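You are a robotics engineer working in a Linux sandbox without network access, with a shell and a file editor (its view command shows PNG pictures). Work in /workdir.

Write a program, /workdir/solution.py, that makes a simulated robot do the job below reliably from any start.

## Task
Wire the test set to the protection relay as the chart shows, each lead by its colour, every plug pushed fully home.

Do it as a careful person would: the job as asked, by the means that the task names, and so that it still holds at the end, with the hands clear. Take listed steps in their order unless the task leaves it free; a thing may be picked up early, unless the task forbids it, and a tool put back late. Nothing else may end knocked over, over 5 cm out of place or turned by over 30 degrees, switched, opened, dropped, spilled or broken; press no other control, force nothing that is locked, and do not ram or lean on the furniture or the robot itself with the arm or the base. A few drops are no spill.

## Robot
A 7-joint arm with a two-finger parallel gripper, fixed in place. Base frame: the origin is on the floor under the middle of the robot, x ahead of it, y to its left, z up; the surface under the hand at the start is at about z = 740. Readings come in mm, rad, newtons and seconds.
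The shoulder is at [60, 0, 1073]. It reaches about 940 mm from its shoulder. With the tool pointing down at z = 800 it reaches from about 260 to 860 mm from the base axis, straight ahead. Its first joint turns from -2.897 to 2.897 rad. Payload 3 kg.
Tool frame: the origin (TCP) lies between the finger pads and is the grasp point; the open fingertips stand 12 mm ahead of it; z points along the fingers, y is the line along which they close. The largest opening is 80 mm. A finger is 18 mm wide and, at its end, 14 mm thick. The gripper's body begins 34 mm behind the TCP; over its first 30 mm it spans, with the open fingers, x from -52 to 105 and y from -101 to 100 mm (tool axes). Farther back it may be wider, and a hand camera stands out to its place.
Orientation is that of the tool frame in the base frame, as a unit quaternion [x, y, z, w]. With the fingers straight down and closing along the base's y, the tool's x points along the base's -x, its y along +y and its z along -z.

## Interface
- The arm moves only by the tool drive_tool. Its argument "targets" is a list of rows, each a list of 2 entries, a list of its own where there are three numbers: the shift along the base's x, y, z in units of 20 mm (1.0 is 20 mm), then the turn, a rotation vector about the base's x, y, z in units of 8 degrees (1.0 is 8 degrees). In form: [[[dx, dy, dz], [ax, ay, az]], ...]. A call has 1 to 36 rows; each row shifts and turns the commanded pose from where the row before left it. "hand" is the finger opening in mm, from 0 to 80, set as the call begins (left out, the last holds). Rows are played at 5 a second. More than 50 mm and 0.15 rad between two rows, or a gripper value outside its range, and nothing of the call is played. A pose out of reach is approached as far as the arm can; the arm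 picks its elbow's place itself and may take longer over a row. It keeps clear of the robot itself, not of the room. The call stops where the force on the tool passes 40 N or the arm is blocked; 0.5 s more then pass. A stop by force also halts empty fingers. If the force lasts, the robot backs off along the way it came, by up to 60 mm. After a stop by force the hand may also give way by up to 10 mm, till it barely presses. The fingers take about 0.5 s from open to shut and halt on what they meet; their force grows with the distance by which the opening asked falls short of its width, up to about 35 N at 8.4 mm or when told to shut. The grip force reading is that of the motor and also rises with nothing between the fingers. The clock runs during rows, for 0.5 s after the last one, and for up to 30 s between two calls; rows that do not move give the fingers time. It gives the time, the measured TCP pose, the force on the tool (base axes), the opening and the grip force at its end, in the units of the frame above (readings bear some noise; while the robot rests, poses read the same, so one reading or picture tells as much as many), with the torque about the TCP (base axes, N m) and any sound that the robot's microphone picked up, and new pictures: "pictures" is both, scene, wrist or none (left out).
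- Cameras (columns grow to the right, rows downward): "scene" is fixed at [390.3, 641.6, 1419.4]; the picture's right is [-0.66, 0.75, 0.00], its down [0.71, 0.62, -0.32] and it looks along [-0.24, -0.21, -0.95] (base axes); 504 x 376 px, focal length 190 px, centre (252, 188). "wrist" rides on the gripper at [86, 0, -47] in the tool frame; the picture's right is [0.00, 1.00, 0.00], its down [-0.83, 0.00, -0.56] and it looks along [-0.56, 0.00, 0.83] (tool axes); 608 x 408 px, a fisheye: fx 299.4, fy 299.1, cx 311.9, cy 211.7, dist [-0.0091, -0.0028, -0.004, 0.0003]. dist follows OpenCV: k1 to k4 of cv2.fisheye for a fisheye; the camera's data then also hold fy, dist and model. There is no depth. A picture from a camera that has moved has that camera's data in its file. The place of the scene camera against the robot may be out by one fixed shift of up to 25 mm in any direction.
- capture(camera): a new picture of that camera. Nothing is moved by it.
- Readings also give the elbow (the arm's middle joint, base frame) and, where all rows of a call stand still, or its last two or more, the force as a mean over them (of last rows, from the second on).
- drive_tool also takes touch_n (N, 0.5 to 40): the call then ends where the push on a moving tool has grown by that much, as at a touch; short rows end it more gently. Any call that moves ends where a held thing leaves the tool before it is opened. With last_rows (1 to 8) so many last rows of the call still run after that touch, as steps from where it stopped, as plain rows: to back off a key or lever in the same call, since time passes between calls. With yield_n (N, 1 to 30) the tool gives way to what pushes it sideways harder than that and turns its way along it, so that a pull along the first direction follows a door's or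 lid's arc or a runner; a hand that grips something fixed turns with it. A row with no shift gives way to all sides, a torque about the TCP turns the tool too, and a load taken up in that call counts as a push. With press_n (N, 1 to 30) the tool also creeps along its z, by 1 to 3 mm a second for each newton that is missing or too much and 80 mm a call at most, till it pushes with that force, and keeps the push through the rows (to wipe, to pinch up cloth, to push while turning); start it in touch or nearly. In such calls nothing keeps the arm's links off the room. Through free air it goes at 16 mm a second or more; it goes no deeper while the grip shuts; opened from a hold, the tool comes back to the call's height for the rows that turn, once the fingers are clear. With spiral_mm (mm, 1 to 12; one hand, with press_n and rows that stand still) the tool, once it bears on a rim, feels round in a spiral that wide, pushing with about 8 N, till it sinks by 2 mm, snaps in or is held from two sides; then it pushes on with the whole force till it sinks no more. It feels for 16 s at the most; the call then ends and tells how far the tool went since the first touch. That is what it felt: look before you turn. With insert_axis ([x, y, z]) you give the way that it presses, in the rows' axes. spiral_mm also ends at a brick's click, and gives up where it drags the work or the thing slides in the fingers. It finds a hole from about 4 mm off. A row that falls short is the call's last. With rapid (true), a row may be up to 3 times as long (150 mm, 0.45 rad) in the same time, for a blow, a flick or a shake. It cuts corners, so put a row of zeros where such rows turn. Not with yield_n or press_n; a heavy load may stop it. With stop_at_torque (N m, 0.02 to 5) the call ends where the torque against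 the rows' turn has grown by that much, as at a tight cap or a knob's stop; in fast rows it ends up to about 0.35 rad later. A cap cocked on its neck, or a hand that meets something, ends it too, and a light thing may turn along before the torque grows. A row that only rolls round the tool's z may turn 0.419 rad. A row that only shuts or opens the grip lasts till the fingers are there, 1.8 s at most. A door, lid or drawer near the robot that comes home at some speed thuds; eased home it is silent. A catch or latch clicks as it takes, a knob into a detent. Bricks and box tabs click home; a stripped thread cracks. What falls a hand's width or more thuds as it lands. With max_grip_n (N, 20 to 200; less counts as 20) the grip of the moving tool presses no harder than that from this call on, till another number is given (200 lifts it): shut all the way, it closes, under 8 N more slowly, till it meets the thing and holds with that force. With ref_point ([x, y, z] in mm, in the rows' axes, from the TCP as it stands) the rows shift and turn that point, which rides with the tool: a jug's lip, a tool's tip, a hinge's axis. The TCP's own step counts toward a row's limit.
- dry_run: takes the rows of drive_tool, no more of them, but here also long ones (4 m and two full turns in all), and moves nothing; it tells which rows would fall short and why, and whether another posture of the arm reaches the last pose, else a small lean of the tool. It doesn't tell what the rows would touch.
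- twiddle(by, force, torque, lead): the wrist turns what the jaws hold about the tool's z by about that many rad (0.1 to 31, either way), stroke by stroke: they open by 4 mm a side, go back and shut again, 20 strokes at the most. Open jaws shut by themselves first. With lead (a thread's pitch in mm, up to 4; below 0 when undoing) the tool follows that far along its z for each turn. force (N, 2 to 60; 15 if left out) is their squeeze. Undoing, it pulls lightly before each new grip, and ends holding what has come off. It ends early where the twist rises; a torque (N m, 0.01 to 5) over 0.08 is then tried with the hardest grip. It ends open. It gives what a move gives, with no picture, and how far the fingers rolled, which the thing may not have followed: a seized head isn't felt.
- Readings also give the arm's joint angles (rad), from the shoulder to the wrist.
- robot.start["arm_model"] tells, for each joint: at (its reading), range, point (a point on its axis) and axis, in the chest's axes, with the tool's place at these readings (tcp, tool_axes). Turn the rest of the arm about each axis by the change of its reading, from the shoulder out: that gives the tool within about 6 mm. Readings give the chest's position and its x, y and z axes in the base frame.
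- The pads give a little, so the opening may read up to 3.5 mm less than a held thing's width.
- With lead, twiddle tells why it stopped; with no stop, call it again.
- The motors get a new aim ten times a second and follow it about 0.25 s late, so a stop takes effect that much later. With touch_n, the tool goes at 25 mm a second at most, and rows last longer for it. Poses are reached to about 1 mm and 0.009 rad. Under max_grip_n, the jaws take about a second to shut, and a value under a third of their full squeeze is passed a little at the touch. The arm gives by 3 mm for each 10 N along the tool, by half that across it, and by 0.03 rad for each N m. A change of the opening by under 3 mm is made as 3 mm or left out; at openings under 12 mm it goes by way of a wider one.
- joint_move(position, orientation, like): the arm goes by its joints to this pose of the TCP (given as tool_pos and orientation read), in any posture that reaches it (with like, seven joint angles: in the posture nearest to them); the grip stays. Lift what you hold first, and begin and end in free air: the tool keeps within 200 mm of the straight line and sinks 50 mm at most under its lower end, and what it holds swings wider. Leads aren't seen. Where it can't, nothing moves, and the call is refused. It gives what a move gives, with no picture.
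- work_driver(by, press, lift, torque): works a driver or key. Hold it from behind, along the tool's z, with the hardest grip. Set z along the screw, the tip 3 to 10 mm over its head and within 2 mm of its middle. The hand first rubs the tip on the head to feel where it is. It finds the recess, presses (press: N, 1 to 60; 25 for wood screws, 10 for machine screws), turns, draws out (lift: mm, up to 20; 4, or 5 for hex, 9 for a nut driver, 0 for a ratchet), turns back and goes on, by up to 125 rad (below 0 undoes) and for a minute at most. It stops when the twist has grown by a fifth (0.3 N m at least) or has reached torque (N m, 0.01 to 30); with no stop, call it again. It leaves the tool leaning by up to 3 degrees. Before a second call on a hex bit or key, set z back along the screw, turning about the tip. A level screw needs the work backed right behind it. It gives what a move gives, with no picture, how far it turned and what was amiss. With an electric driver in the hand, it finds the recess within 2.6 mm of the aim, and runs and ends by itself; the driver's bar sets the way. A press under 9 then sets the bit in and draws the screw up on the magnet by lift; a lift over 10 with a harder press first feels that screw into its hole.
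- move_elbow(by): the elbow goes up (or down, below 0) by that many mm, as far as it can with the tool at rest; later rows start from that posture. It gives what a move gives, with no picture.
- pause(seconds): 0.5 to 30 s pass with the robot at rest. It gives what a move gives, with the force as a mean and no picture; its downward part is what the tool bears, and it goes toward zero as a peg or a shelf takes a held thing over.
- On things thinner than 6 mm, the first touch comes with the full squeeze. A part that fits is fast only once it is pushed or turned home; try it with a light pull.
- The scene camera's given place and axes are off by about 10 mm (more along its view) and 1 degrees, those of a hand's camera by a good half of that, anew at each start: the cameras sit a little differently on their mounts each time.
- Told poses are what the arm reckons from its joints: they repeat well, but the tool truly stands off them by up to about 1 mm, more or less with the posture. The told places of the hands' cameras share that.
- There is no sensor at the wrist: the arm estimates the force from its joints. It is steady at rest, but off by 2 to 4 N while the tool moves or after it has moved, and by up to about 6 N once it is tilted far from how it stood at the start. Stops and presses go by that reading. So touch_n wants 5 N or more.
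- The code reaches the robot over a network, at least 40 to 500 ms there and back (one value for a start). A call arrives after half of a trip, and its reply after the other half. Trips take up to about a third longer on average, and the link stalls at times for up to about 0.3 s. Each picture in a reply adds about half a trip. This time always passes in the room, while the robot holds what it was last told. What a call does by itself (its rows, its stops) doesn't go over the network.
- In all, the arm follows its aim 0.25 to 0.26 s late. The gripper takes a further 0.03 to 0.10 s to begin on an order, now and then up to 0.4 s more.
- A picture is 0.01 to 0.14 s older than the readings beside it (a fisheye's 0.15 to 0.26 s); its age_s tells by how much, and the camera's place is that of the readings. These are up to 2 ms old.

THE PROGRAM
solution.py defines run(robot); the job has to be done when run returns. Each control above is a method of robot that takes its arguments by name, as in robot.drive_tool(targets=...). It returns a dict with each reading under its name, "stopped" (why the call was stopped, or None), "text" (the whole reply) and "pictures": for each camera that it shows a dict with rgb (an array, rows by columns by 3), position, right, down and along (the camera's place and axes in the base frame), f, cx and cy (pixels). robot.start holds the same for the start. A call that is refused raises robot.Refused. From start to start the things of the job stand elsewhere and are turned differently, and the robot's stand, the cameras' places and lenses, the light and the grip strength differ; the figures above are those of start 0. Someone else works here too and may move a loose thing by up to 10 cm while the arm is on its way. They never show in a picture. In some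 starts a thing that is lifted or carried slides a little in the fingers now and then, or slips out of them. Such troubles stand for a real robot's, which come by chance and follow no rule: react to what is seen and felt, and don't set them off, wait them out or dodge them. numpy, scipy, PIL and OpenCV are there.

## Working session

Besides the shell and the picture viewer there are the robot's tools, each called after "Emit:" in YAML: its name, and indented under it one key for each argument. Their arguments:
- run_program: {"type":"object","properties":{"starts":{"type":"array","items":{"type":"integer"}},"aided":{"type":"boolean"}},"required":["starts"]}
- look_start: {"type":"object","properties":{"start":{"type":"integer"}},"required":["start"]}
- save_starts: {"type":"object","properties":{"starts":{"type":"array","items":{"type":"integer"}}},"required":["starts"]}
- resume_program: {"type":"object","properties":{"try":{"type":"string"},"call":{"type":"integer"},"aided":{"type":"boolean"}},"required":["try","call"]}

Start 0 reads:
t: 0.0
tool_pos: [73.7, 415.9, 1054.9]
orientation: [0.0, 1.0, 0.0, 0.0]
contact_force: [0.0, 0.0, 0.0]
ft_torque: [0.0, 0.0, 0.0]
finger_gap: 80.1
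grasp_force: 0.1
joint angles: [1.204, -0.4, 0.316, 2.512, 0.143, 1.018, 1.422]
elbow: [18.0, -38.1, 1395.0]
chest position: [0.1, -0.0, 1073.0]
chest axes: [[1.0, 0.0, 0.0], [0.0, 1.0, 0.0], [0.0, 0.0, 1.0]]
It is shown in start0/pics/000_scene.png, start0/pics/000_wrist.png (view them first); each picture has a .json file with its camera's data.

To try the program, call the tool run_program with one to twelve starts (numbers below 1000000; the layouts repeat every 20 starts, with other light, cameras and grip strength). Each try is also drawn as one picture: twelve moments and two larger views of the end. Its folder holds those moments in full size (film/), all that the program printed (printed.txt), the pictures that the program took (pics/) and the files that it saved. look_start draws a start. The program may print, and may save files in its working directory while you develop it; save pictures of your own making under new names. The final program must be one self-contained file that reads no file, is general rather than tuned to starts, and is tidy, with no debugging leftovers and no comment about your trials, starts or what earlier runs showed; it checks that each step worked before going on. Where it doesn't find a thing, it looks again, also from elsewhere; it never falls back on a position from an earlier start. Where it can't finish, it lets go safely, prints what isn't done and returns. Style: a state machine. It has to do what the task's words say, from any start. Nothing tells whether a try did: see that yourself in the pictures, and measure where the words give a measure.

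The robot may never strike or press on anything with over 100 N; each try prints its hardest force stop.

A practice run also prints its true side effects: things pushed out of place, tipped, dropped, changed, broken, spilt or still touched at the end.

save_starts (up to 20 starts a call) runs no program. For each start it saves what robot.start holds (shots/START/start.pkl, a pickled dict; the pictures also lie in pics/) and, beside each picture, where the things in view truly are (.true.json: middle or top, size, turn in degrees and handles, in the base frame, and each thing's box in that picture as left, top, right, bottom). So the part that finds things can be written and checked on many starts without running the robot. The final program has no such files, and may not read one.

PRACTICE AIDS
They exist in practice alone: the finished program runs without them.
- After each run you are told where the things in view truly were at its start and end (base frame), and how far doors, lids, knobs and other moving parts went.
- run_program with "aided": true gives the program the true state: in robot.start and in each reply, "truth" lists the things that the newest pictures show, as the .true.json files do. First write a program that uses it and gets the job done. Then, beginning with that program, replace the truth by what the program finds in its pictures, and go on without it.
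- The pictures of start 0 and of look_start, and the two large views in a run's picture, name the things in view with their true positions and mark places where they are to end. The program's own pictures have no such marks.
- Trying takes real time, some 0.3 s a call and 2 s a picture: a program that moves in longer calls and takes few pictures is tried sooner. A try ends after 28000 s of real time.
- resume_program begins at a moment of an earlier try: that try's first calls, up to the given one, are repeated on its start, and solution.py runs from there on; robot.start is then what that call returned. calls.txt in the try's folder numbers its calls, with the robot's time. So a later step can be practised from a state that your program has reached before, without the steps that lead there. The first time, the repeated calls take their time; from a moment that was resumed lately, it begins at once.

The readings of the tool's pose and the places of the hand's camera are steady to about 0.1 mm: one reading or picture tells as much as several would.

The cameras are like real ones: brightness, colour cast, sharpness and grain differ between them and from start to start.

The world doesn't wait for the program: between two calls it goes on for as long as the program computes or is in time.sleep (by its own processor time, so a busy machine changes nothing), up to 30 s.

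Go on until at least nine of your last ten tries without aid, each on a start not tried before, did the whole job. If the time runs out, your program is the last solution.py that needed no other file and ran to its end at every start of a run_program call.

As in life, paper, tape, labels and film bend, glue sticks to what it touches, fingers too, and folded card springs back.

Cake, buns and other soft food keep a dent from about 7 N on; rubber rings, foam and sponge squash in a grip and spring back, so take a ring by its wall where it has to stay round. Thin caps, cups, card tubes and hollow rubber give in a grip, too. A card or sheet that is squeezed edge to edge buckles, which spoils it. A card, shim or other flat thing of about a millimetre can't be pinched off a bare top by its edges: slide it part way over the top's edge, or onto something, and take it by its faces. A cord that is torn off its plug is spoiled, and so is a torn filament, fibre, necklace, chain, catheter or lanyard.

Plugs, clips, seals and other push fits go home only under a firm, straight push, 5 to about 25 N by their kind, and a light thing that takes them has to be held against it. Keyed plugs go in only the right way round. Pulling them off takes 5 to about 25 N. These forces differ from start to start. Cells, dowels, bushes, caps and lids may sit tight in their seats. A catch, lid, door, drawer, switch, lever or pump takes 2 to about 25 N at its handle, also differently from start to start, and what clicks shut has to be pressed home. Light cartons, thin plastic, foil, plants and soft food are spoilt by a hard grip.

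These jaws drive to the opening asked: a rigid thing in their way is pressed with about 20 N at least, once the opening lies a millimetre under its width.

```bash
cd /workdir; ls -laR . | head -50; cat start0/pics/*.json; nproc; free -g; python3 -c "import cv2, numpy, scipy; print(cv2.__version__, numpy.__version__, scipy.__version__)"; pip list 2>/dev/null
```

```text
.:
total 16
drwxr-xr-x  4 agent agent 4096 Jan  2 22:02 .
drwxr-xr-x 22 root  root  4096 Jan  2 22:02 ..
drwxr-xr-x  2 agent agent 4096 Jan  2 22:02 pics
drwxr-xr-x  3 agent agent 4096 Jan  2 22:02 start0

./pics:
total 8
drwxr-xr-x 2 agent agent 4096 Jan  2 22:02 .
drwxr-xr-x 4 agent agent 4096 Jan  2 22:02 ..

./start0:
total 12
drwxr-xr-x 3 agent agent 4096 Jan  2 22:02 .
drwxr-xr-x 4 agent agent 4096 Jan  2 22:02 ..
drwxr-xr-x 2 agent agent 4096 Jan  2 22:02 pics

./start0/pics:
total 844
drwxr-xr-x 2 agent agent   4096 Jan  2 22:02 .
drwxr-xr-x 3 agent agent   4096 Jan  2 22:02 ..
-rw-r--r-- 1 agent agent    196 Jan  1  1970 000_scene.json
-rw-r--r-- 1 agent agent 401160 Jan  1  1970 000_scene.png
-rw-r--r-- 1 agent agent    271 Jan  1  1970 000_wrist.json
-rw-r--r-- 1 agent agent 446372 Jan  1  1970 000_wrist.png
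{"position": [390.3, 641.6, 1419.4], "right": [-0.6575, 0.7535, 0.0], "down": [0.7138, 0.6229, -0.3201], "along": [-0.2412, -0.2105, -0.9474], "f": 189.8, "cx": 252.0, "cy": 188.0, "age_s": 0.103}{"position": [-12.5, 415.9, 1102.3], "right": [-0.0006, 1.0, -0.0007], "down": [0.8278, 0.0008, 0.5612], "along": [0.5612, -0.0002, -0.8278], "f": 299.4, "cx": 311.9, "cy": 211.7, "fy": 299.1, "dist": [-0.0091, -0.0028, -0.004, 0.0003], "model": "fisheye", "age_s": 0.23}2
               total        used        free      shared  buff/cache   available
Mem:               3           0           3           0           0           3
Swap:              0           0           0
4.12.0 2.3.5 1.16.1
```

View /workdir/start0/pics/000_scene.png

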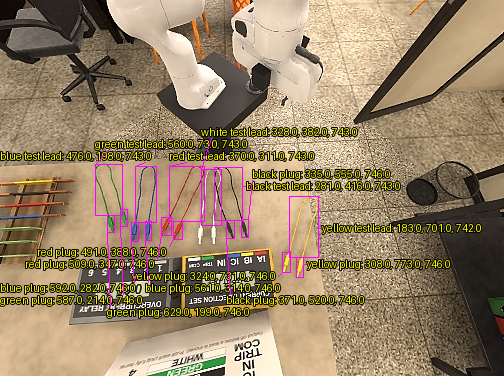

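View /workdir/start0/pics/000_wrist.png

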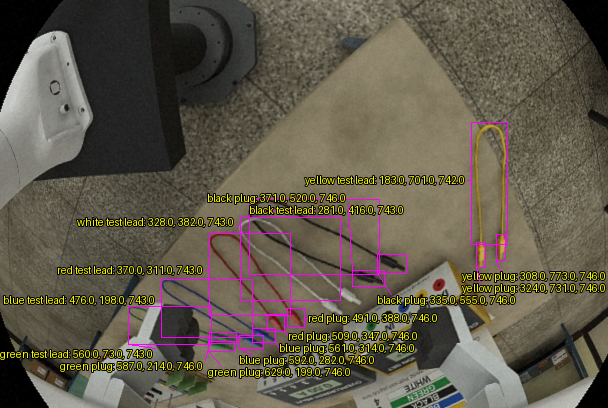

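Emit:
save_starts:
  starts: [0,1,2,3,4,5,6,7,8,9,10,11,12,13,14,15,16,17,18,19]

```text
shots/0: start.pkl, pics/000_scene.true.json, pics/000_wrist.true.json
shots/1: start.pkl, pics/000_scene.true.json, pics/000_wrist.true.json
shots/2: start.pkl, pics/000_scene.true.json, pics/000_wrist.true.json
shots/3: start.pkl, pics/000_scene.true.json, pics/000_wrist.true.json
shots/4: start.pkl, pics/000_scene.true.json, pics/000_wrist.true.json
shots/5: start.pkl, pics/000_scene.true.json, pics/000_wrist.true.json
shots/6: start.pkl, pics/000_scene.true.json, pics/000_wrist.true.json
shots/7: start.pkl, pics/000_scene.true.json, pics/000_wrist.true.json
shots/8: start.pkl, pics/000_scene.true.json, pics/000_wrist.true.json
shots/9: start.pkl, pics/000_scene.true.json, pics/000_wrist.true.json
shots/10: start.pkl, pics/000_scene.true.json, pics/000_wrist.true.json
shots/11: start.pkl, pics/000_scene.true.json, pics/000_wrist.true.json
shots/12: start.pkl, pics/000_scene.true.json, pics/000_wrist.true.json
shots/13: start.pkl, pics/000_scene.true.json, pics/000_wrist.true.json
shots/14: start.pkl, pics/000_scene.true.json, pics/000_wrist.true.json
shots/15: start.pkl, pics/000_scene.true.json, pics/000_wrist.true.json
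shots/16: start.pkl, pics/000_scene.true.json, pics/000_wrist.true.json
shots/17: start.pkl, pics/000_scene.true.json, pics/000_wrist.true.json
shots/18: start.pkl, pics/000_scene.true.json, pics/000_wrist.true.json
shots/19: start.pkl, pics/000_scene.true.json, pics/000_wrist.true.json
```

Emit:
look_start:
  start: 1

```text
t: 0.0
tool_pos: [346.8, -225.6, 1085.9]
orientation: [-0.001, 1.0, 0.0, 0.0]
contact_force: [0.0, 0.0, 0.0]
ft_torque: [0.0, 0.0, 0.0]
finger_gap: 80.1
grasp_force: 0.1
joint angles: [-0.541, -0.588, -0.113, 2.595, -0.07, 1.133, -0.609]
elbow: [-37.0, 46.9, 1381.1]
chest position: [0.1, -0.1, 1073.0]
chest axes: [[1.0, 0.0, 0.0], [0.0, 1.0, 0.0], [0.0, 0.0, 1.0]]
pictures: runs/002_start1/pics/000_scene.png, runs/002_start1/pics/000_wrist.png
```

```bash
cd /workdir; ls -R shots/0 runs; cat shots/0/pics/000_scene.true.json; echo; python3 -c "
import pickle
d=pickle.load(open('shots/0/start.pkl','rb'))
for k,v in d.items():
    if k!='pictures': print(k, v)
for c,p in d['pictures'].items():
    print(c, {k:(v if k!='rgb' else v.shape) for k,v in p.items()})
"
```

```text
runs:
002_start1

runs/002_start1:
pics

runs/002_start1/pics:
000_scene.json
000_scene.png
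000_wrist.json
000_wrist.png

shots/0:
pics
start.pkl

shots/0/pics:
000_scene.json
000_scene.png
000_scene.true.json
000_wrist.json
000_wrist.png
000_wrist.true.json
{"time_s": 0.0, "things": [{"name": "red test lead", "centre": [370.0, 311.0, 743.0], "corners": [[292.0, 254.0, 742.0], [482.0, 335.0, 746.0], [464.0, 377.0, 746.0], [279.0, 290.0, 742.0]], "top_z": 746.0, "box": [169, 166, 204, 221]}, {"name": "red plug", "centre": [491.0, 388.0, 746.0], "size": [12.0, 12.0, 63.0], "yaw": -66.0, "tilt": 90, "foot_top_z": [740.0, 752.0], "box": [173, 221, 182, 239]}, {"name": "red plug", "centre": [509.0, 347.0, 746.0], "size": [12.0, 12.0, 63.0], "yaw": -66.0, "tilt": 90, "foot_top_z": [740.0, 752.0], "box": [161, 217, 171, 235]}, {"name": "yellow test lead", "centre": [183.0, 701.0, 742.0], "corners": [[100.0, 653.0, 742.0], [296.0, 720.0, 746.0], [280.0, 762.0, 746.0], [87.0, 681.0, 741.0]], "top_z": 746.0, "box": [289, 196, 318, 257]}, {"name": "yellow plug", "centre": [308.0, 773.0, 746.0], "size": [12.0, 12.0, 63.0], "yaw": -69.0, "tilt": 90, "foot_top_z": [740.0, 752.0], "box": [296, 257, 303, 277]}, {"name": "yellow plug", "centre": [324.0, 731.0, 746.0], "size": [12.0, 12.0, 63.0], "yaw": -69.0, "tilt": 90, "foot_top_z": [740.0, 752.0], "box": [282, 252, 290, 272]}, {"name": "blue test lead", "centre": [476.0, 198.0, 743.0], "corners": [[398.0, 141.0, 742.0], [423.0, 118.0, 742.0], [571.0, 261.0, 746.0], [540.0, 293.0, 746.0]], "top_z": 746.0, "box": [135, 166, 156, 222]}, {"name": "blue plug", "centre": [561.0, 314.0, 746.0], "size": [12.0, 12.0, 63.0], "yaw": -45.0, "tilt": 90, "foot_top_z": [740.0, 752.0], "box": [145, 221, 151, 240]}, {"name": "blue plug", "centre": [592.0, 282.0, 746.0], "size": [12.0, 12.0, 63.0], "yaw": -45.0, "tilt": 90, "foot_top_z": [740.0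, 752.0], "box": [131, 222, 138, 241]}, {"name": "black test lead", "centre": [281.0, 416.0, 743.0], "corners": [[214.0, 348.0, 742.0], [241.0, 328.0, 742.0], [359.0, 493.0, 746.0], [319.0, 530.0, 746.0]], "top_z": 746.0, "box": [214, 167, 242, 220]}, {"name": "black plug", "centre": [335.0, 555.0, 746.0], "size": [12.0, 12.0, 63.0], "yaw": -31.0, "tilt": 90, "foot_top_z": [740.0, 752.0], "box": [241, 219, 248, 237]}, {"name": "black plug", "centre": [371.0, 520.0, 746.0], "size": [12.0, 12.0, 63.0], "yaw": -24.0, "tilt": 90, "foot_top_z": [740.0, 752.0], "box": [226, 220, 234, 238]}, {"name": "green test lead", "centre": [560.0, 73.0, 743.0], "corners": [[511.0, -8.0, 742.0], [541.0, -23.0, 742.0], [619.0, 171.0, 746.0], [577.0, 186.0, 746.0]], "top_z": 746.0, "box": [95, 164, 122, 215]}, {"name": "green plug", "centre": [587.0, 214.0, 746.0], "size": [12.0, 12.0, 63.0], "yaw": -20.0, "tilt": 90, "foot_top_z": [740.0, 752.0], "box": [120, 209, 127, 226]}, {"name": "green plug", "centre": [629.0, 199.0, 746.0], "size": [12.0, 12.0, 63.0], "yaw": -20.0, "tilt": 90, "foot_top_z": [740.0, 752.0], "box": [107, 215, 114, 232]}, {"name": "white test lead", "centre": [328.0, 382.0, 743.0], "corners": [[263.0, 310.0, 745.0], [429.0, 438.0, 746.0], [399.0, 470.0, 746.0], [243.0, 337.0, 746.0]], "top_z": 746.0, "box": [201, 169, 221, 225]}]}
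stopped None
text t: 0.0
tool_pos: [73.7, 415.9, 1054.9]
orientation: [0.0, 1.0, 0.0, 0.0]
contact_force: [0.0, 0.0, 0.0]
ft_torque: [0.0, 0.0, 0.0]
finger_gap: 80.1
grasp_force: 0.1
joint angles: [1.204, -0.4, 0.316, 2.512, 0.143, 1.018, 1.422]
elbow: [18.0, -38.1, 1395.0]
chest position: [0.1, -0.0, 1073.0]
chest axes: [[1.0, 0.0, 0.0], [0.0, 1.0, 0.0], [0.0, 0.0, 1.0]]
t 0.0
tool_pos [73.7, 415.9, 1054.9]
orientation [0.0, 1.0, 0.0, 0.0]
contact_force [0.0, 0.0, 0.0]
ft_torque [0.0, 0.0, 0.0]
finger_gap 80.1
grasp_force 0.1
joint angles [1.204, -0.4, 0.316, 2.512, 0.143, 1.018, 1.422]
elbow [18.0, -38.1, 1395.0]
chest position [0.1, -0.0, 1073.0]
chest axes [[1.0, 0.0, 0.0], [0.0, 1.0, 0.0], [0.0, 0.0, 1.0]]
arm_model {'at': [1.20498, -0.39933, 0.31643, 2.51135, 0.14277, 1.017, 1.42244], 'range': [[-2.86234, 2.86234], [-1.72788, 1.72788], [-2.86234, 2.86234], [0.10472, 3.03687], [-2.86234, 2.86234], [-0.57596, 3.12414], [-3.64774, 2.07694]], 'point': [[60.0, 0.0, 0.0], [60.0, 0.0, 0.0], [16.0, -114.7, 291.1], [17.9, -38.1, 321.6], [60.9, 329.0, 188.8], [60.9, 329.0, 188.8], [73.9, 416.0, 81.8]], 'axis': [[0.0, 0.0, 1.0], [-0.9338, 0.3578, 0.0], [-0.1391, -0.3631, 0.9213], [-0.99, 0.0722, -0.121], [0.1257, 0.8408, -0.5266], [-0.989, 0.1478, -0.0001], [-0.0001, -0.0008, -1.0]], 'slides': [False, False, False, False, False, False, False], 'tcp': [73.9, 415.9, -18.2], 'tool_axes': [[-1.0, -0.0001, 0.0001], [-0.0001, 1.0, -0.0008], [-0.0001, -0.0008, -1.0]]}
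scene {'position': array([ 390.3,  641.6, 1419.4]), 'right': array([-0.6575,  0.7535,  0.    ]), 'down': array([ 0.7138,  0.6229, -0.3201]), 'along': array([-0.2412, -0.2105, -0.9474]), 'f': 189.8, 'cx': 252.0, 'cy': 188.0, 'age_s': 0.103, 'rgb': (376, 504, 3)}
wrist {'position': array([ -12.5,  415.9, 1102.3]), 'right': array([-6.e-04,  1.e+00, -7.e-04]), 'down': array([8.278e-01, 8.000e-04, 5.612e-01]), 'along': array([ 5.612e-01, -2.000e-04, -8.278e-01]), 'f': 299.4, 'cx': 311.9, 'cy': 211.7, 'fy': 299.1, 'dist': array([-0.0091, -0.0028, -0.004 ,  0.0003]), 'model': 'fisheye', 'age_s': 0.23, 'rgb': (408, 608, 3)}
```

View /workdir/runs/002_start1/pics/000_scene.png

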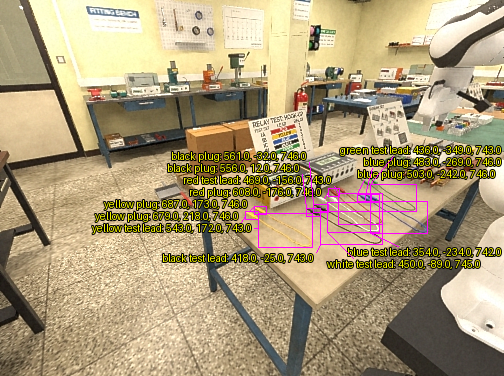

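```bash
cd /workdir; mkdir -p my; cat > my/mont.py <<'E'
import pickle, numpy as np, cv2
for cam in ['scene','wrist']:
  for g in range(0,20,6):
    ims=[]
    for s in range(g,min(g+6,20)):
        d=pickle.load(open(f'shots/{s}/start.pkl','rb'))
        im=d['pictures'][cam]['rgb'][:,:,::-1].copy()
        cv2.putText(im,str(s),(5,20),0,0.7,(0,255,255),2)
        ims.append(im)
    while len(ims)<6: ims.append(np.zeros_like(ims[0]))
    cv2.imwrite(f'my/m_{cam}_{g}.png',np.vstack([np.hstack(ims[:3]),np.hstack(ims[3:])]))
for s in range(20):
    d=pickle.load(open(f'shots/{s}/start.pkl','rb'))
    p=d['pictures']['scene']; w=d['pictures']['wrist']
    print(s,d['tool_pos'],d['orientation'],p['position'],p['along'],p['f'],p['rgb'].shape,w['f'],w['rgb'].shape,w.get('model'),w['position']-d['tool_pos'],w['along'], d['chest position'])
E
python3 my/mont.py
```

```text
0 [73.7, 415.9, 1054.9] [0.0, 1.0, 0.0, 0.0] [ 390.3  641.6 1419.4] [-0.2412 -0.2105 -0.9474] 189.8 (376, 504, 3) 299.4 (408, 608, 3) fisheye [-86.2   0.   47.4] [ 5.612e-01 -2.000e-04 -8.278e-01] [0.1, -0.0, 1073.0]
1 [346.8, -225.6, 1085.9] [-0.001, 1.0, 0.0, 0.0] [  78.5  629.2 1278.2] [ 0.7102 -0.5175 -0.4773] 233.2 (376, 504, 3) 299.4 (408, 608, 3) fisheye [-86.3  -0.4  47.1] [ 0.563   0.0018 -0.8264] [0.1, -0.1, 1073.0]
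2 [342.5, -406.9, 1072.2] [0.0, 1.0, 0.0, 0.0] [  59.7 -629.9 1424. ] [ 0.2419  0.501  -0.831 ] 190.6 (376, 504, 3) 299.4 (408, 608, 3) fisheye [-86.2  -0.2  47.5] [ 0.5624  0.0022 -0.8268] [0.1, -0.0, 1073.0]
3 [333.9, -167.7, 1102.4] [-0.001, 1.0, 0.0, 0.0] [  66.7  617.1 1281.6] [ 0.4162 -0.8195 -0.3939] 258.9 (376, 504, 3) 299.4 (408, 608, 3) fisheye [-86.   -0.1  47.5] [ 5.615e-01  1.000e-04 -8.275e-01] [-0.0, -0.0, 1072.9]
4 [476.5, -55.9, 1054.7] [0.0, 1.0, 0.0, 0.0] [ 212.3 -613.7 1282.1] [-0.1909  0.9044 -0.3816] 209.6 (376, 504, 3) 299.4 (408, 608, 3) fisheye [-86.1  -0.1  47.3] [ 5.616e-01  8.000e-04 -8.274e-01] [0.0, 0.1, 1073.0]
5 [355.5, 432.3, 1037.7] [0.0, 1.0, 0.0, 0.0] [ 397.1 -469.2 1432. ] [-0.0731  0.7704 -0.6334] 218.4 (376, 504, 3) 299.4 (408, 608, 3) fisheye [-86.2  -0.2  47.2] [ 0.5629  0.0009 -0.8265] [-0.2, 0.1, 1072.9]
6 [423.4, -29.2, 1051.8] [0.001, 1.0, 0.001, 0.0] [  71.6  482.  1268.9] [ 0.539  -0.4499 -0.7121] 211.2 (376, 504, 3) 299.4 (408, 608, 3) fisheye [-86.1   0.1  47.3] [ 5.624e-01  7.000e-04 -8.269e-01] [0.1, 0.0, 1073.0]
7 [359.0, 324.6, 1042.7] [0.001, 1.0, -0.001, -0.001] [  75.2  480.  1273.5] [ 0.6287 -0.4979 -0.5974] 203.8 (376, 504, 3) 299.4 (408, 608, 3) fisheye [-85.8   0.2  47.5] [ 0.561  -0.0018 -0.8277] [-0.2, -0.0, 1073.0]
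8 [352.2, 435.7, 1076.6] [0.001, 1.0, 0.001, 0.0] [ 394.3 -615.8 1277.3] [-0.1436  0.8526 -0.5024] 249.0 (376, 504, 3) 299.4 (408, 608, 3) fisheye [-86.2  -0.1  47.4] [ 5.638e-01  4.000e-04 -8.259e-01] [-0.0, -0.0, 1073.0]
9 [343.0, 343.5, 1078.4] [-0.001, 1.0, 0.001, 0.0] [ 401.3  636.9 1419.6] [ 0.0328 -0.3278 -0.9442] 239.1 (376, 504, 3) 299.4 (408, 608, 3) fisheye [-86.2  -0.2  47.5] [ 0.5609  0.0018 -0.8278] [0.2, -0.0, 1073.2]
10 [370.1, -313.9, 1075.4] [0.0, 1.0, 0.0, 0.0] [ 229.1  468.3 1274.7] [ 0.2273 -0.7921 -0.5665] 245.9 (376, 504, 3) 299.4 (408, 608, 3) fisheye [-86.4   0.   47.3] [ 5.631e-01 -5.000e-04 -8.264e-01] [-0.0, -0.0, 1073.1]
11 [507.1, 228.4, 1085.7] [0.0, 1.0, 0.0, 0.0] [  66.4  626.7 1429.2] [ 0.4082 -0.5824 -0.703 ] 231.8 (376, 504, 3) 299.4 (408, 608, 3) fisheye [-86.4   0.1  47.2] [ 0.562   0.0012 -0.8271] [-0.1, -0.1, 1073.0]
12 [340.7, -387.9, 1056.6] [0.0, 1.0, -0.001, 0.0] [  56.3 -637.6 1419.8] [ 0.1581  0.3103 -0.9374] 229.0 (376, 504, 3) 299.4 (408, 608, 3) fisheye [-86.3  -0.1  47.2] [ 0.5619 -0.001  -0.8272] [0.1, -0.1, 1073.0]
13 [203.8, 447.4, 1054.6] [0.0, 1.0, 0.0, 0.0] [ 214.7 -617.7 1274.3] [-0.131   0.8064 -0.5767] 204.3 (376, 504, 3) 299.4 (408, 608, 3) fisheye [-86.4   0.3  47.5] [ 0.5621 -0.     -0.8271] [-0.0, -0.1, 1073.0]
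14 [281.0, 431.6, 1073.5] [-0.001, 1.0, 0.0, 0.0] [ 409.  -467.1 1276.4] [ 0.2244  0.8212 -0.5247] 207.7 (376, 504, 3) 299.4 (408, 608, 3) fisheye [-86.2   0.   47.4] [ 5.636e-01  1.000e-04 -8.260e-01] [0.1, 0.0, 1073.2]
15 [443.1, 303.6, 1026.0] [0.0, 1.0, 0.0, 0.0] [ 230.8  474.8 1268.2] [ 0.2692 -0.6283 -0.7299] 234.4 (376, 504, 3) 299.4 (408, 608, 3) fisheye [-86.3   0.   47.3] [ 0.5622 -0.0009 -0.827 ] [-0.0, -0.0, 1072.9]
16 [310.5, -372.9, 1087.0] [0.0, 1.0, 0.0, 0.0] [  73.5  474.6 1277.2] [ 0.5863 -0.6329 -0.5057] 254.3 (376, 504, 3) 299.4 (408, 608, 3) fisheye [-86.4   0.1  47.3] [ 0.5625  0.0016 -0.8268] [0.0, 0.1, 1072.9]
17 [519.8, 28.1, 1118.4] [0.0, 1.0, 0.001, 0.001] [ 226.6 -466.7 1275.9] [ 0.163   0.8297 -0.5339] 247.8 (376, 504, 3) 299.4 (408, 608, 3) fisheye [-86.3   0.2  47. ] [ 5.645e-01  5.000e-04 -8.254e-01] [0.1, 0.2, 1072.9]
18 [355.6, 249.2, 1118.3] [0.0, 1.0, 0.0, 0.0] [ 241.8 -472.9 1437.3] [ 0.5433  0.675  -0.4991] 235.3 (376, 504, 3) 299.4 (408, 608, 3) fisheye [-86.5   0.1  47.2] [ 0.5611 -0.0012 -0.8277] [-0.0, 0.0, 1073.2]
19 [471.2, 117.1, 1038.7] [0.001, 1.0, 0.0, 0.0] [  74.5 -632.1 1431.2] [ 0.6109  0.4452 -0.6547] 198.0 (376, 504, 3) 299.4 (408, 608, 3) fisheye [-86.4   0.2  47.4] [ 5.620e-01 -4.000e-04 -8.271e-01] [-0.0, -0.0, 1073.0]
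```

View /workdir/my/m_scene_0.png

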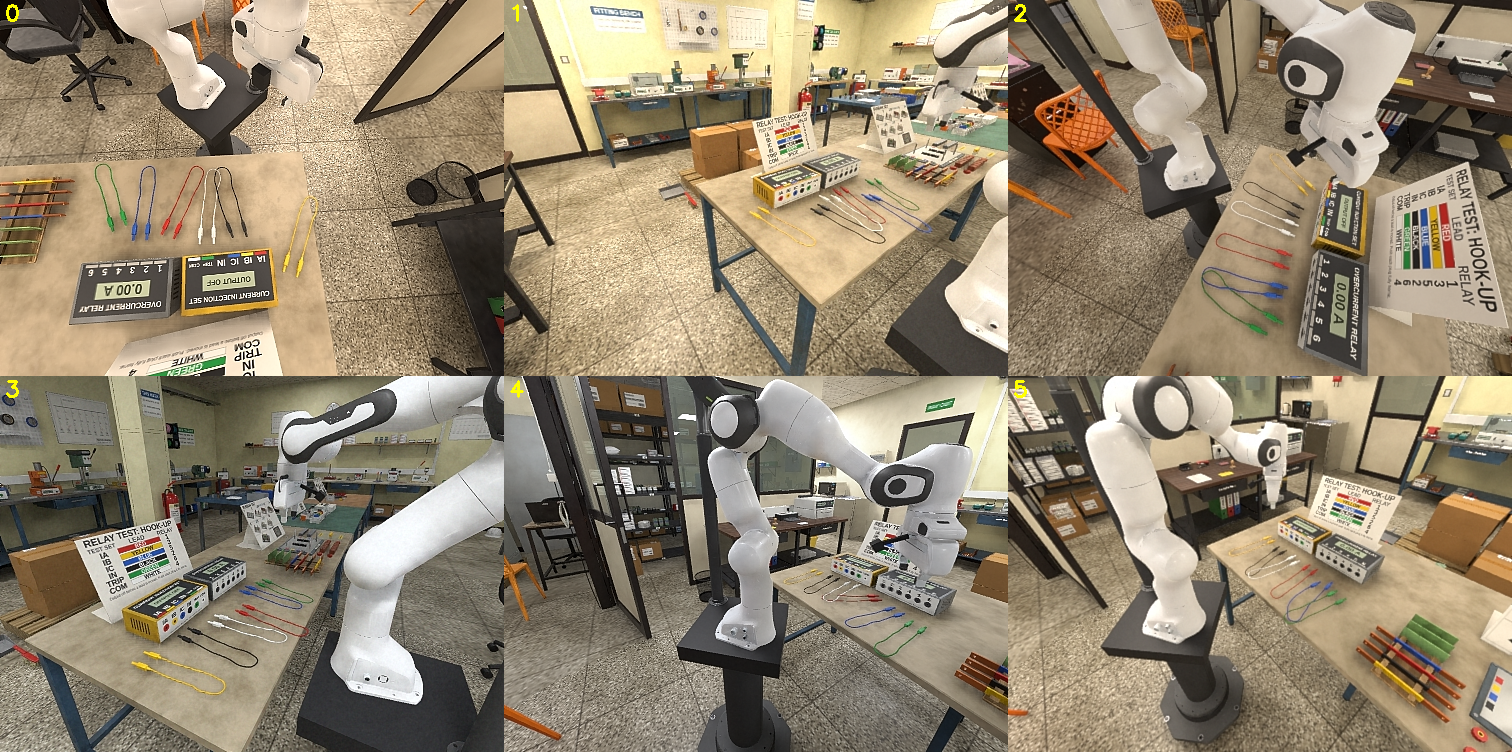

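View /workdir/my/m_wrist_0.png

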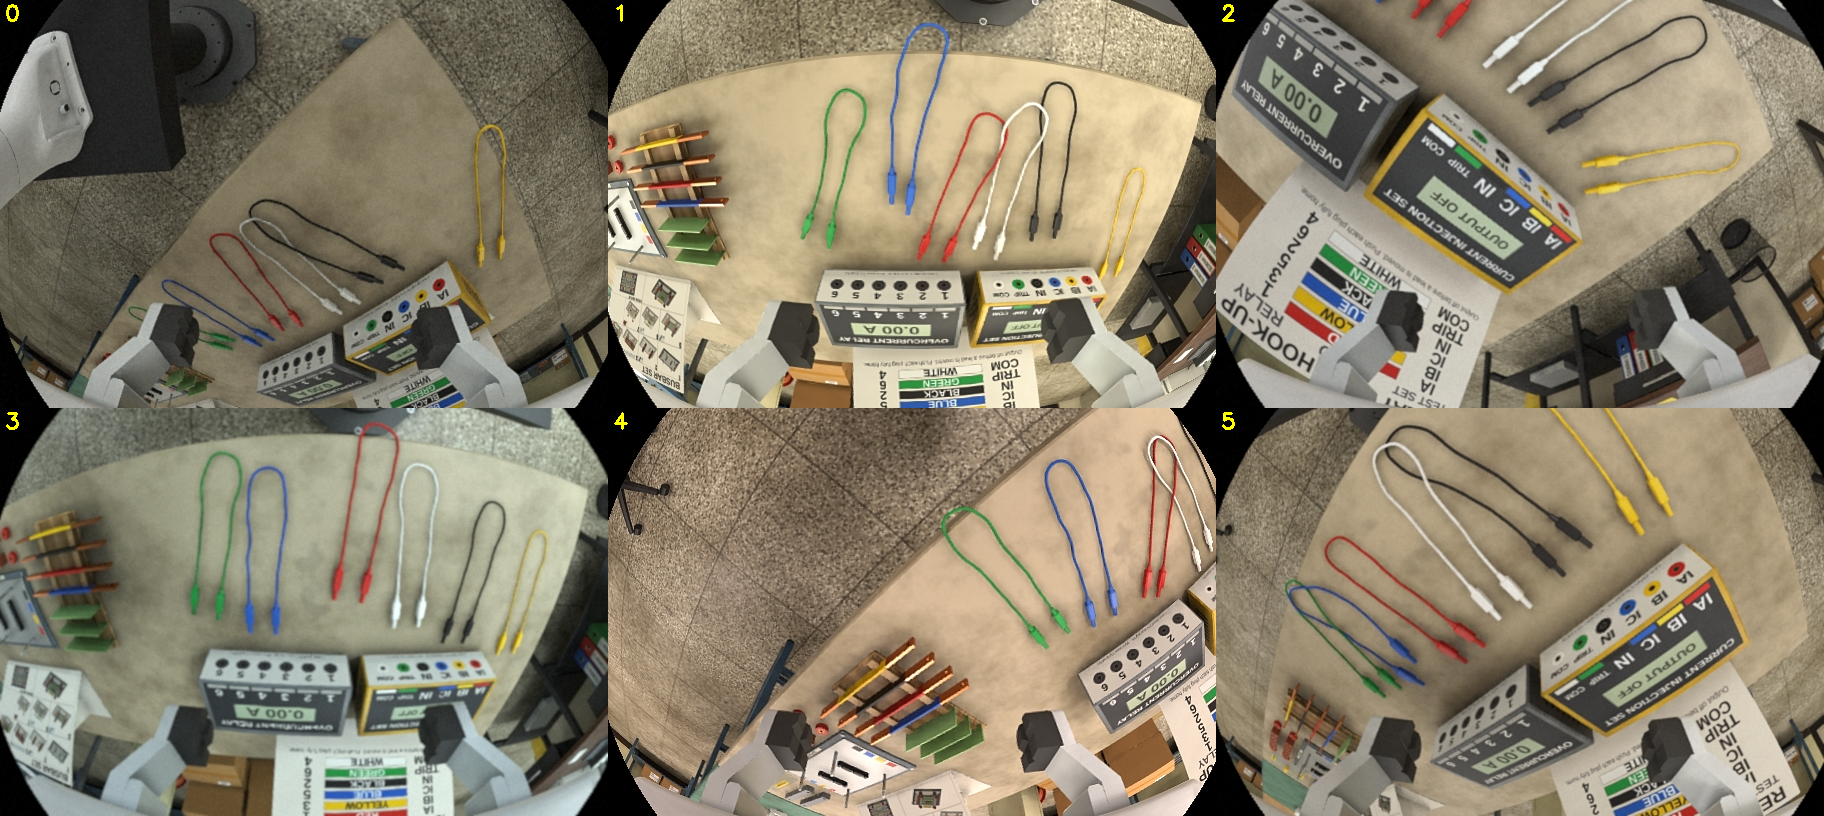

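View /workdir/my/m_scene_6.png

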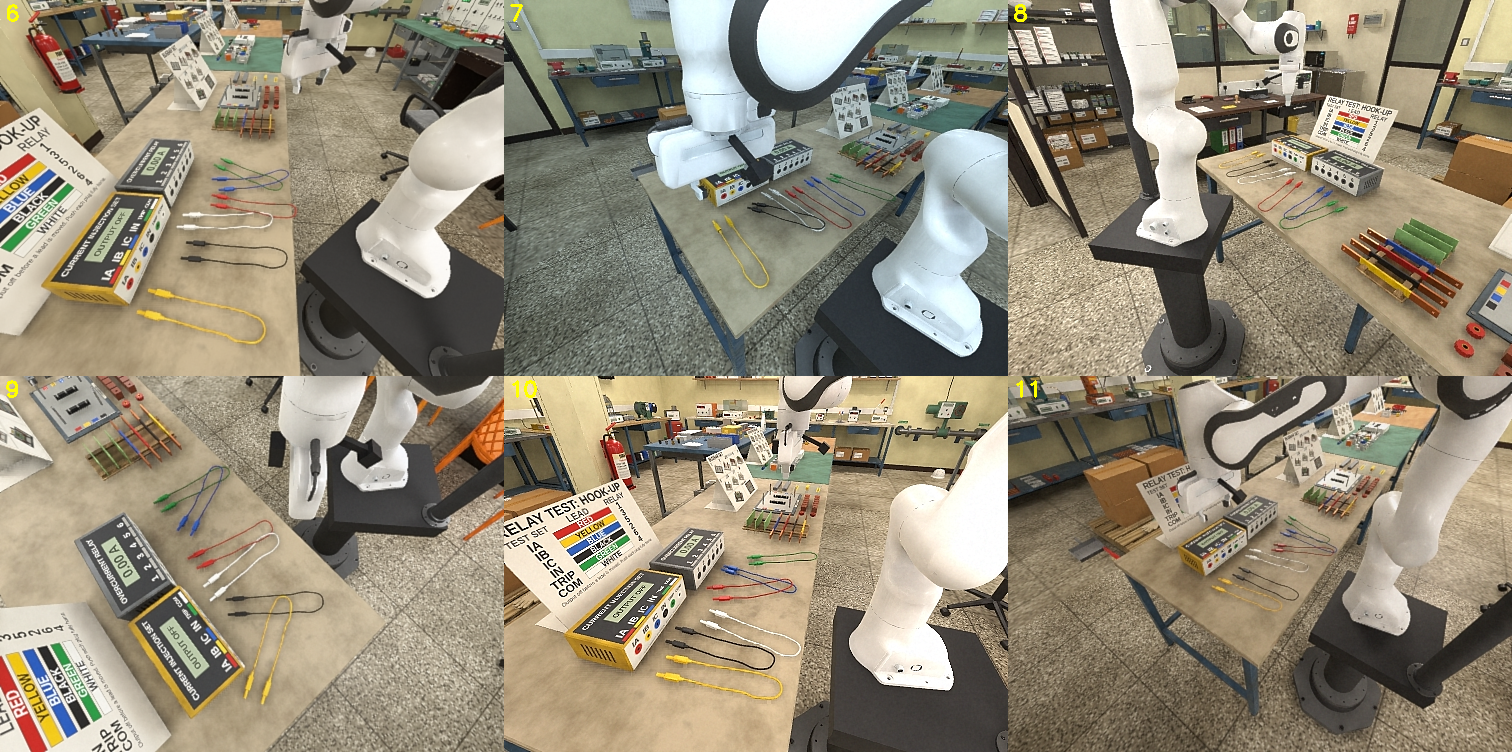

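View /workdir/my/m_wrist_6.png

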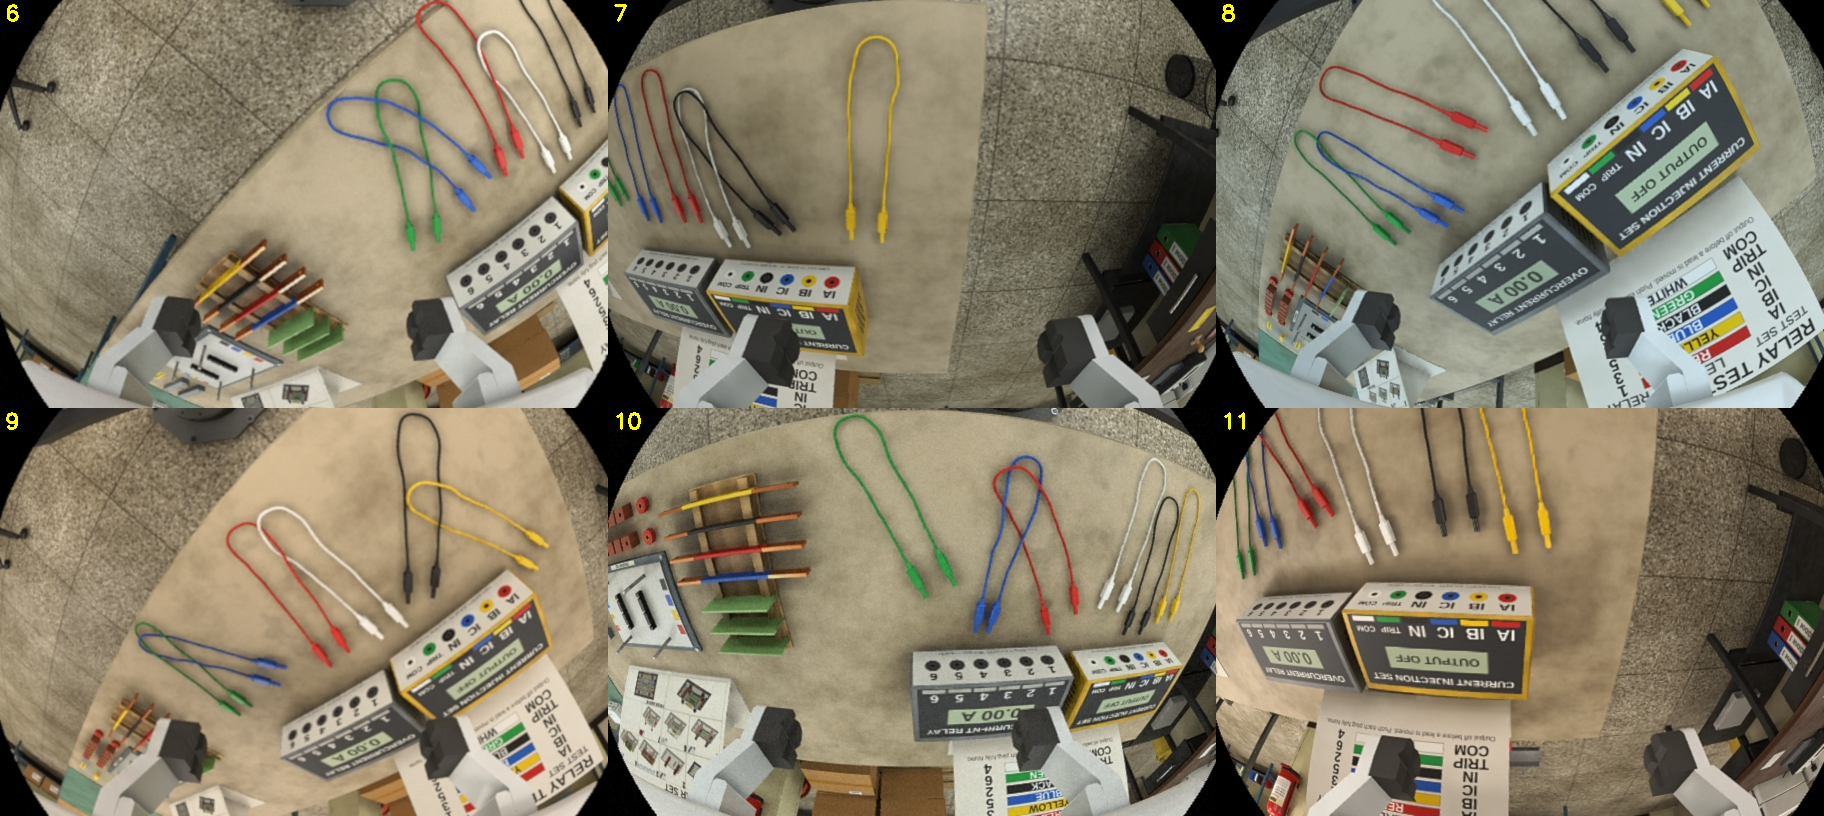

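View /workdir/my/m_wrist_12.png

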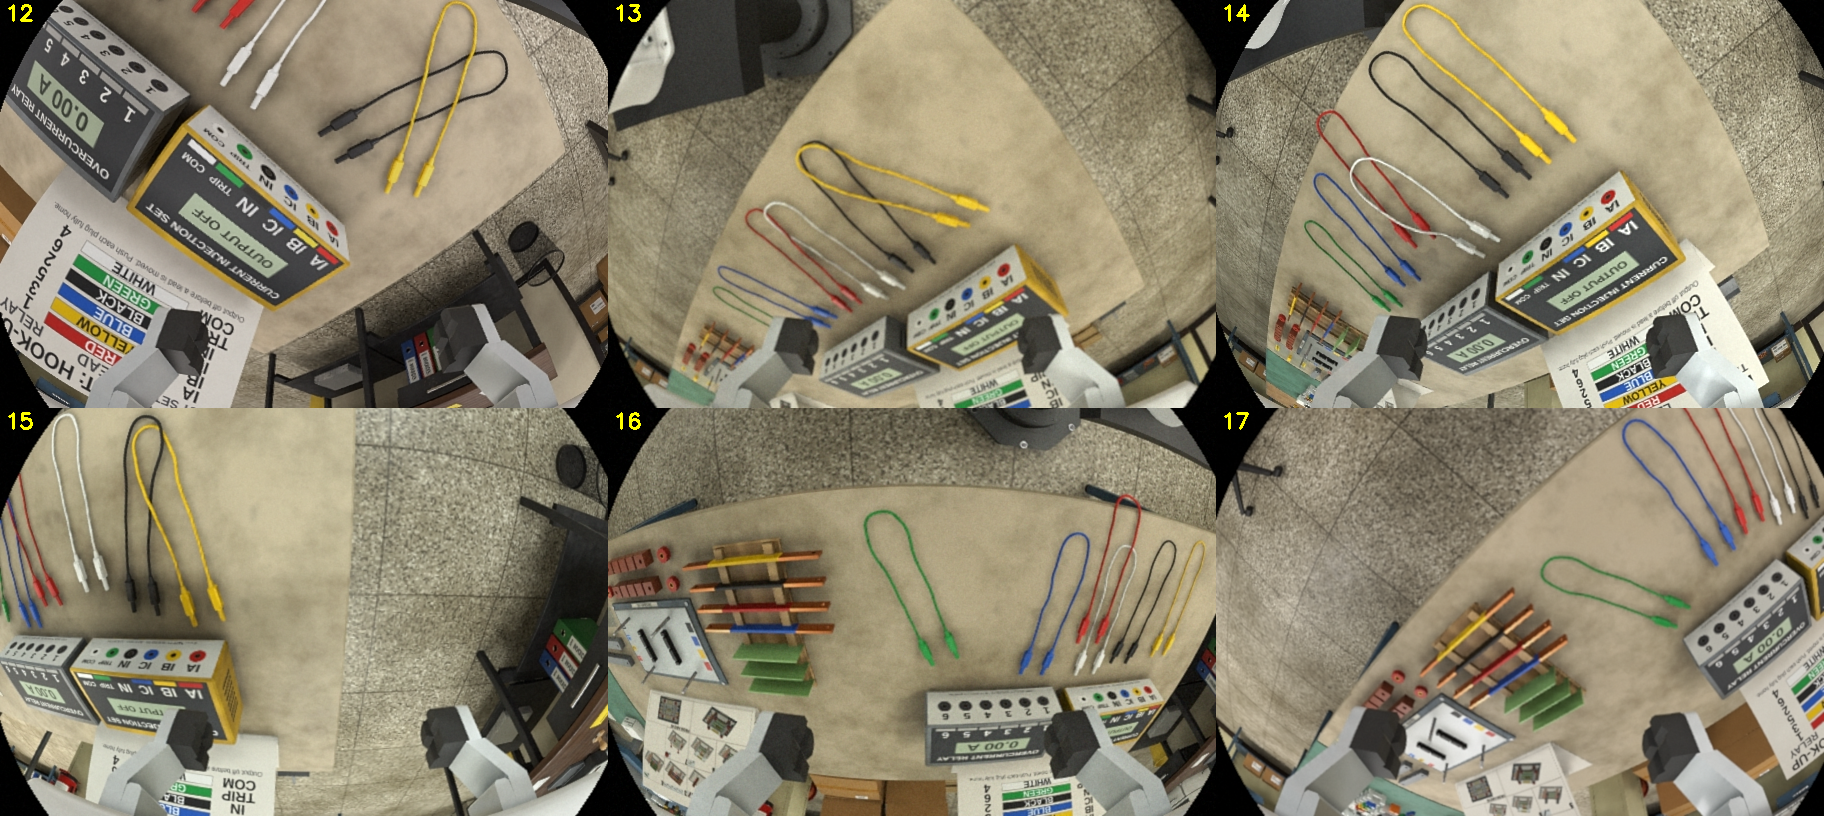

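```bash
cd /workdir; python3 -c "
import json
for s in range(20):
    names={}
    for c in ['scene','wrist']:
        for t in json.load(open(f'shots/{s}/pics/000_{c}.true.json'))['things']:
            names[(t['name'],tuple(t['centre']))]=t
    print(s, sorted(set(n for n,_ in names if 'lead' not in n and 'plug' not in n)))
    print('   ',[(n[:3],int(c[0]),int(c[1]),int(c[2]),int(t['yaw'])) for (n,c),t in names.items() if 'plug' in n])
"
```

```text
0 []
    [('red', 491, 388, 746, -66), ('red', 509, 347, 746, -66), ('yel', 308, 773, 746, -69), ('yel', 324, 731, 746, -69), ('blu', 561, 314, 746, -45), ('blu', 592, 282, 746, -45), ('bla', 335, 555, 746, -31), ('bla', 371, 520, 746, -24), ('gre', 587, 214, 746, -20), ('gre', 629, 199, 746, -20)]
1 []
    [('red', 608, -176, 746, -106), ('red', 601, -221, 746, -106), ('yel', 679, 218, 746, -80), ('yel', 687, 173, 746, -80), ('blu', 503, -242, 746, -97), ('blu', 483, -269, 746, -93), ('bla', 556, 12, 746, -84), ('bla', 561, -32, 746, -84), ('gre', 577, -379, 746, -107), ('gre', 559, -419, 746, -119)]
2 []
    [('red', 230, -491, 746, -132), ('red', 199, -525, 746, -132), ('yel', 473, -286, 746, -169), ('yel', 429, -295, 746, -169), ('blu', 165, -575, 746, -126), ('blu', 136, -592, 746, -122), ('bla', 369, -350, 746, -146), ('bla', 332, -375, 746, -146), ('gre', 111, -644, 746, -140), ('gre', 58, -649, 746, -136)]
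3 []
    [('red', 467, -85, 746, -98), ('red', 461, -130, 746, -98), ('yel', 590, 269, 746, -86), ('yel', 593, 224, 746, -86), ('blu', 529, -229, 746, -95), ('blu', 526, -274, 746, -95), ('bla', 556, 125, 746, -93), ('bla', 554, 80, 746, -93), ('gre', 501, -323, 746, -106), ('gre', 488, -366, 746, -106)]
4 []
    [('red', 552, 362, 746, -78), ('red', 555, 325, 746, -77), ('blu', 594, 261, 746, -59), ('blu', 617, 223, 746, -59), ('bla', 371, 538, 746, -38), ('bla', 406, 510, 746, -38), ('gre', 634, 169, 746, -46), ('gre', 665, 137, 746, -46), ('whi', 454, 471, 746, -41), ('whi', 499, 450, 746, -43)]
5 []
    [('red', 523, 344, 746, -43), ('red', 556, 313, 746, -43), ('yel', 319, 584, 746, -52), ('yel', 346, 549, 746, -52), ('blu', 555, 232, 746, -54), ('blu', 612, 229, 746, -39), ('bla', 373, 481, 746, -36), ('bla', 409, 453, 746, -45), ('gre', 621, 186, 746, -55), ('gre', 647, 144, 746, -58)]
6 []
    [('red', 450, 279, 746, -51), ('red', 482, 256, 746, -54), ('yel', 293, 564, 746, -52), ('yel', 321, 528, 746, -52), ('blu', 496, 218, 746, -33), ('blu', 553, 209, 747, -41), ('bla', 349, 432, 746, -44), ('bla', 381, 400, 746, -44), ('gre', 606, 173, 746, -71), ('gre', 622, 131, 746, -71)]
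7 []
    [('red', 498, -48, 746, -89), ('red', 499, -93, 746, -89), ('yel', 528, 275, 746, -96), ('yel', 523, 230, 746, -96), ('blu', 501, -168, 746, -94), ('blu', 498, -212, 746, -94), ('bla', 515, 123, 746, -61), ('bla', 526, 92, 746, -51), ('gre', 451, -272, 746, -74), ('gre', 463, -315, 746, -74)]
8 []
    [('red', 380, 364, 746, -27), ('red', 420, 343, 746, -27), ('yel', 173, 663, 746, -39), ('yel', 208, 634, 746, -39), ('blu', 510, 318, 746, -34), ('blu', 538, 288, 746, -36), ('bla', 256, 560, 746, -48), ('bla', 286, 526, 746, -48), ('gre', 549, 219, 746, -49), ('gre', 576, 185, 746, -53)]
9 []
    [('red', 549, 393, 746, -60), ('red', 581, 364, 746, -57), ('yel', 354, 714, 746, -17), ('yel', 399, 705, 746, -15), ('blu', 602, 274, 746, -16), ('blu', 643, 261, 746, -22), ('bla', 440, 532, 747, -84), ('bla', 450, 490, 746, -80), ('gre', 696, 207, 746, -49), ('gre', 726, 179, 746, -51)]
10 []
    [('red', 501, -55, 746, -68), ('red', 541, -99, 746, -67), ('yel', 514, 214, 746, -84), ('yel', 519, 169, 746, -84), ('blu', 534, -191, 746, -99), ('blu', 532, -214, 746, -95), ('bla', 545, 133, 746, -90), ('bla', 545, 87, 746, -90), ('gre', 453, -269, 746, -64), ('gre', 473, -309, 746, -64)]
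11 []
    [('red', 462, -67, 746, -61), ('red', 474, -102, 746, -65), ('yel', 528, 254, 746, -80), ('yel', 536, 210, 746, -80), ('blu', 493, -188, 746, -87), ('blu', 483, -227, 746, -88), ('bla', 503, 162, 746, -84), ('bla', 508, 118, 746, -84), ('gre', 535, -284, 746, -105), ('gre', 538, -331, 746, -105)]
12 []
    [('red', 222, -471, 746, -136), ('red', 196, -505, 746, -135), ('yel', 442, -235, 746, -104), ('yel', 436, -280, 747, -102), ('blu', 164, -560, 746, -122), ('blu', 141, -598, 746, -122), ('bla', 405, -334, 746, -149), ('bla', 366, -356, 746, -146), ('gre', 73, -648, 746, -105), ('gre', 61, -691, 746, -105)]
13 []
    [('red', 536, 318, 746, -56), ('red', 565, 294, 746, -56), ('yel', 336, 522, 746, -24), ('yel', 366, 495, 746, -19), ('blu', 600, 249, 746, -31), ('blu', 638, 226, 746, -31), ('bla', 428, 456, 746, -53), ('bla', 451, 416, 746, -45), ('gre', 735, 146, 746, -40), ('whi', 494, 399, 746, -44)]
14 []
    [('red', 475, 256, 746, -61), ('red', 497, 217, 746, -61), ('yel', 314, 467, 746, -45), ('yel', 346, 435, 746, -45), ('blu', 582, 203, 746, -62), ('blu', 604, 163, 746, -62), ('bla', 370, 409, 746, -46), ('bla', 401, 376, 746, -46), ('gre', 676, 133, 746, -60), ('gre', 699, 95, 746, -60)]
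15 []
    [('red', 512, -135, 746, -78), ('red', 512, -180, 746, -85), ('yel', 546, 175, 746, -82), ('yel', 554, 132, 746, -85), ('blu', 558, -229, 746, -93), ('blu', 557, -274, 746, -94), ('bla', 536, 81, 746, -95), ('bla', 529, 42, 746, -99), ('gre', 546, -355, 746, -111), ('gre', 529, -397, 746, -111)]
16 []
    [('red', 513, -42, 746, -92), ('red', 511, -87, 746, -92), ('yel', 559, 184, 746, -90), ('yel', 559, 139, 746, -90), ('blu', 586, -140, 746, -96), ('blu', 582, -185, 746, -96), ('bla', 572, 65, 746, -96), ('bla', 568, 20, 746, -96), ('gre', 540, -323, 746, -68), ('gre', 557, -365, 746, -68)]
17 []
    [('red', 484, 415, 746, -49), ('red', 513, 381, 746, -49), ('blu', 548, 359, 746, -42), ('blu', 582, 329, 746, -42), ('bla', 420, 578, 746, -45), ('bla', 452, 546, 746, -45), ('gre', 682, 291, 746, -18), ('gre', 724, 277, 746, -18), ('whi', 450, 497, 746, -48), ('whi', 480, 464, 746, -48)]
18 []
    [('red', 553, 307, 747, -82), ('red', 565, 255, 747, -75), ('yel', 326, 604, 746, -57), ('yel', 350, 566, 746, -57), ('blu', 645, 239, 746, -36), ('blu', 681, 212, 746, -36), ('bla', 413, 470, 746, -47), ('bla', 444, 437, 746, -47), ('gre', 749, 173, 746, -49), ('gre', 778, 139, 746, -49)]
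19 []
    [('red', 504, -126, 746, -96), ('red', 500, -171, 746, -96), ('yel', 550, 211, 746, -105), ('yel', 538, 168, 746, -105), ('blu', 480, -218, 746, -91), ('blu', 479, -263, 746, -91), ('bla', 494, 105, 746, -79), ('bla', 503, 61, 746, -79), ('gre', 559, -218, 746, -85), ('gre', 563, -263, 746, -85)]
```

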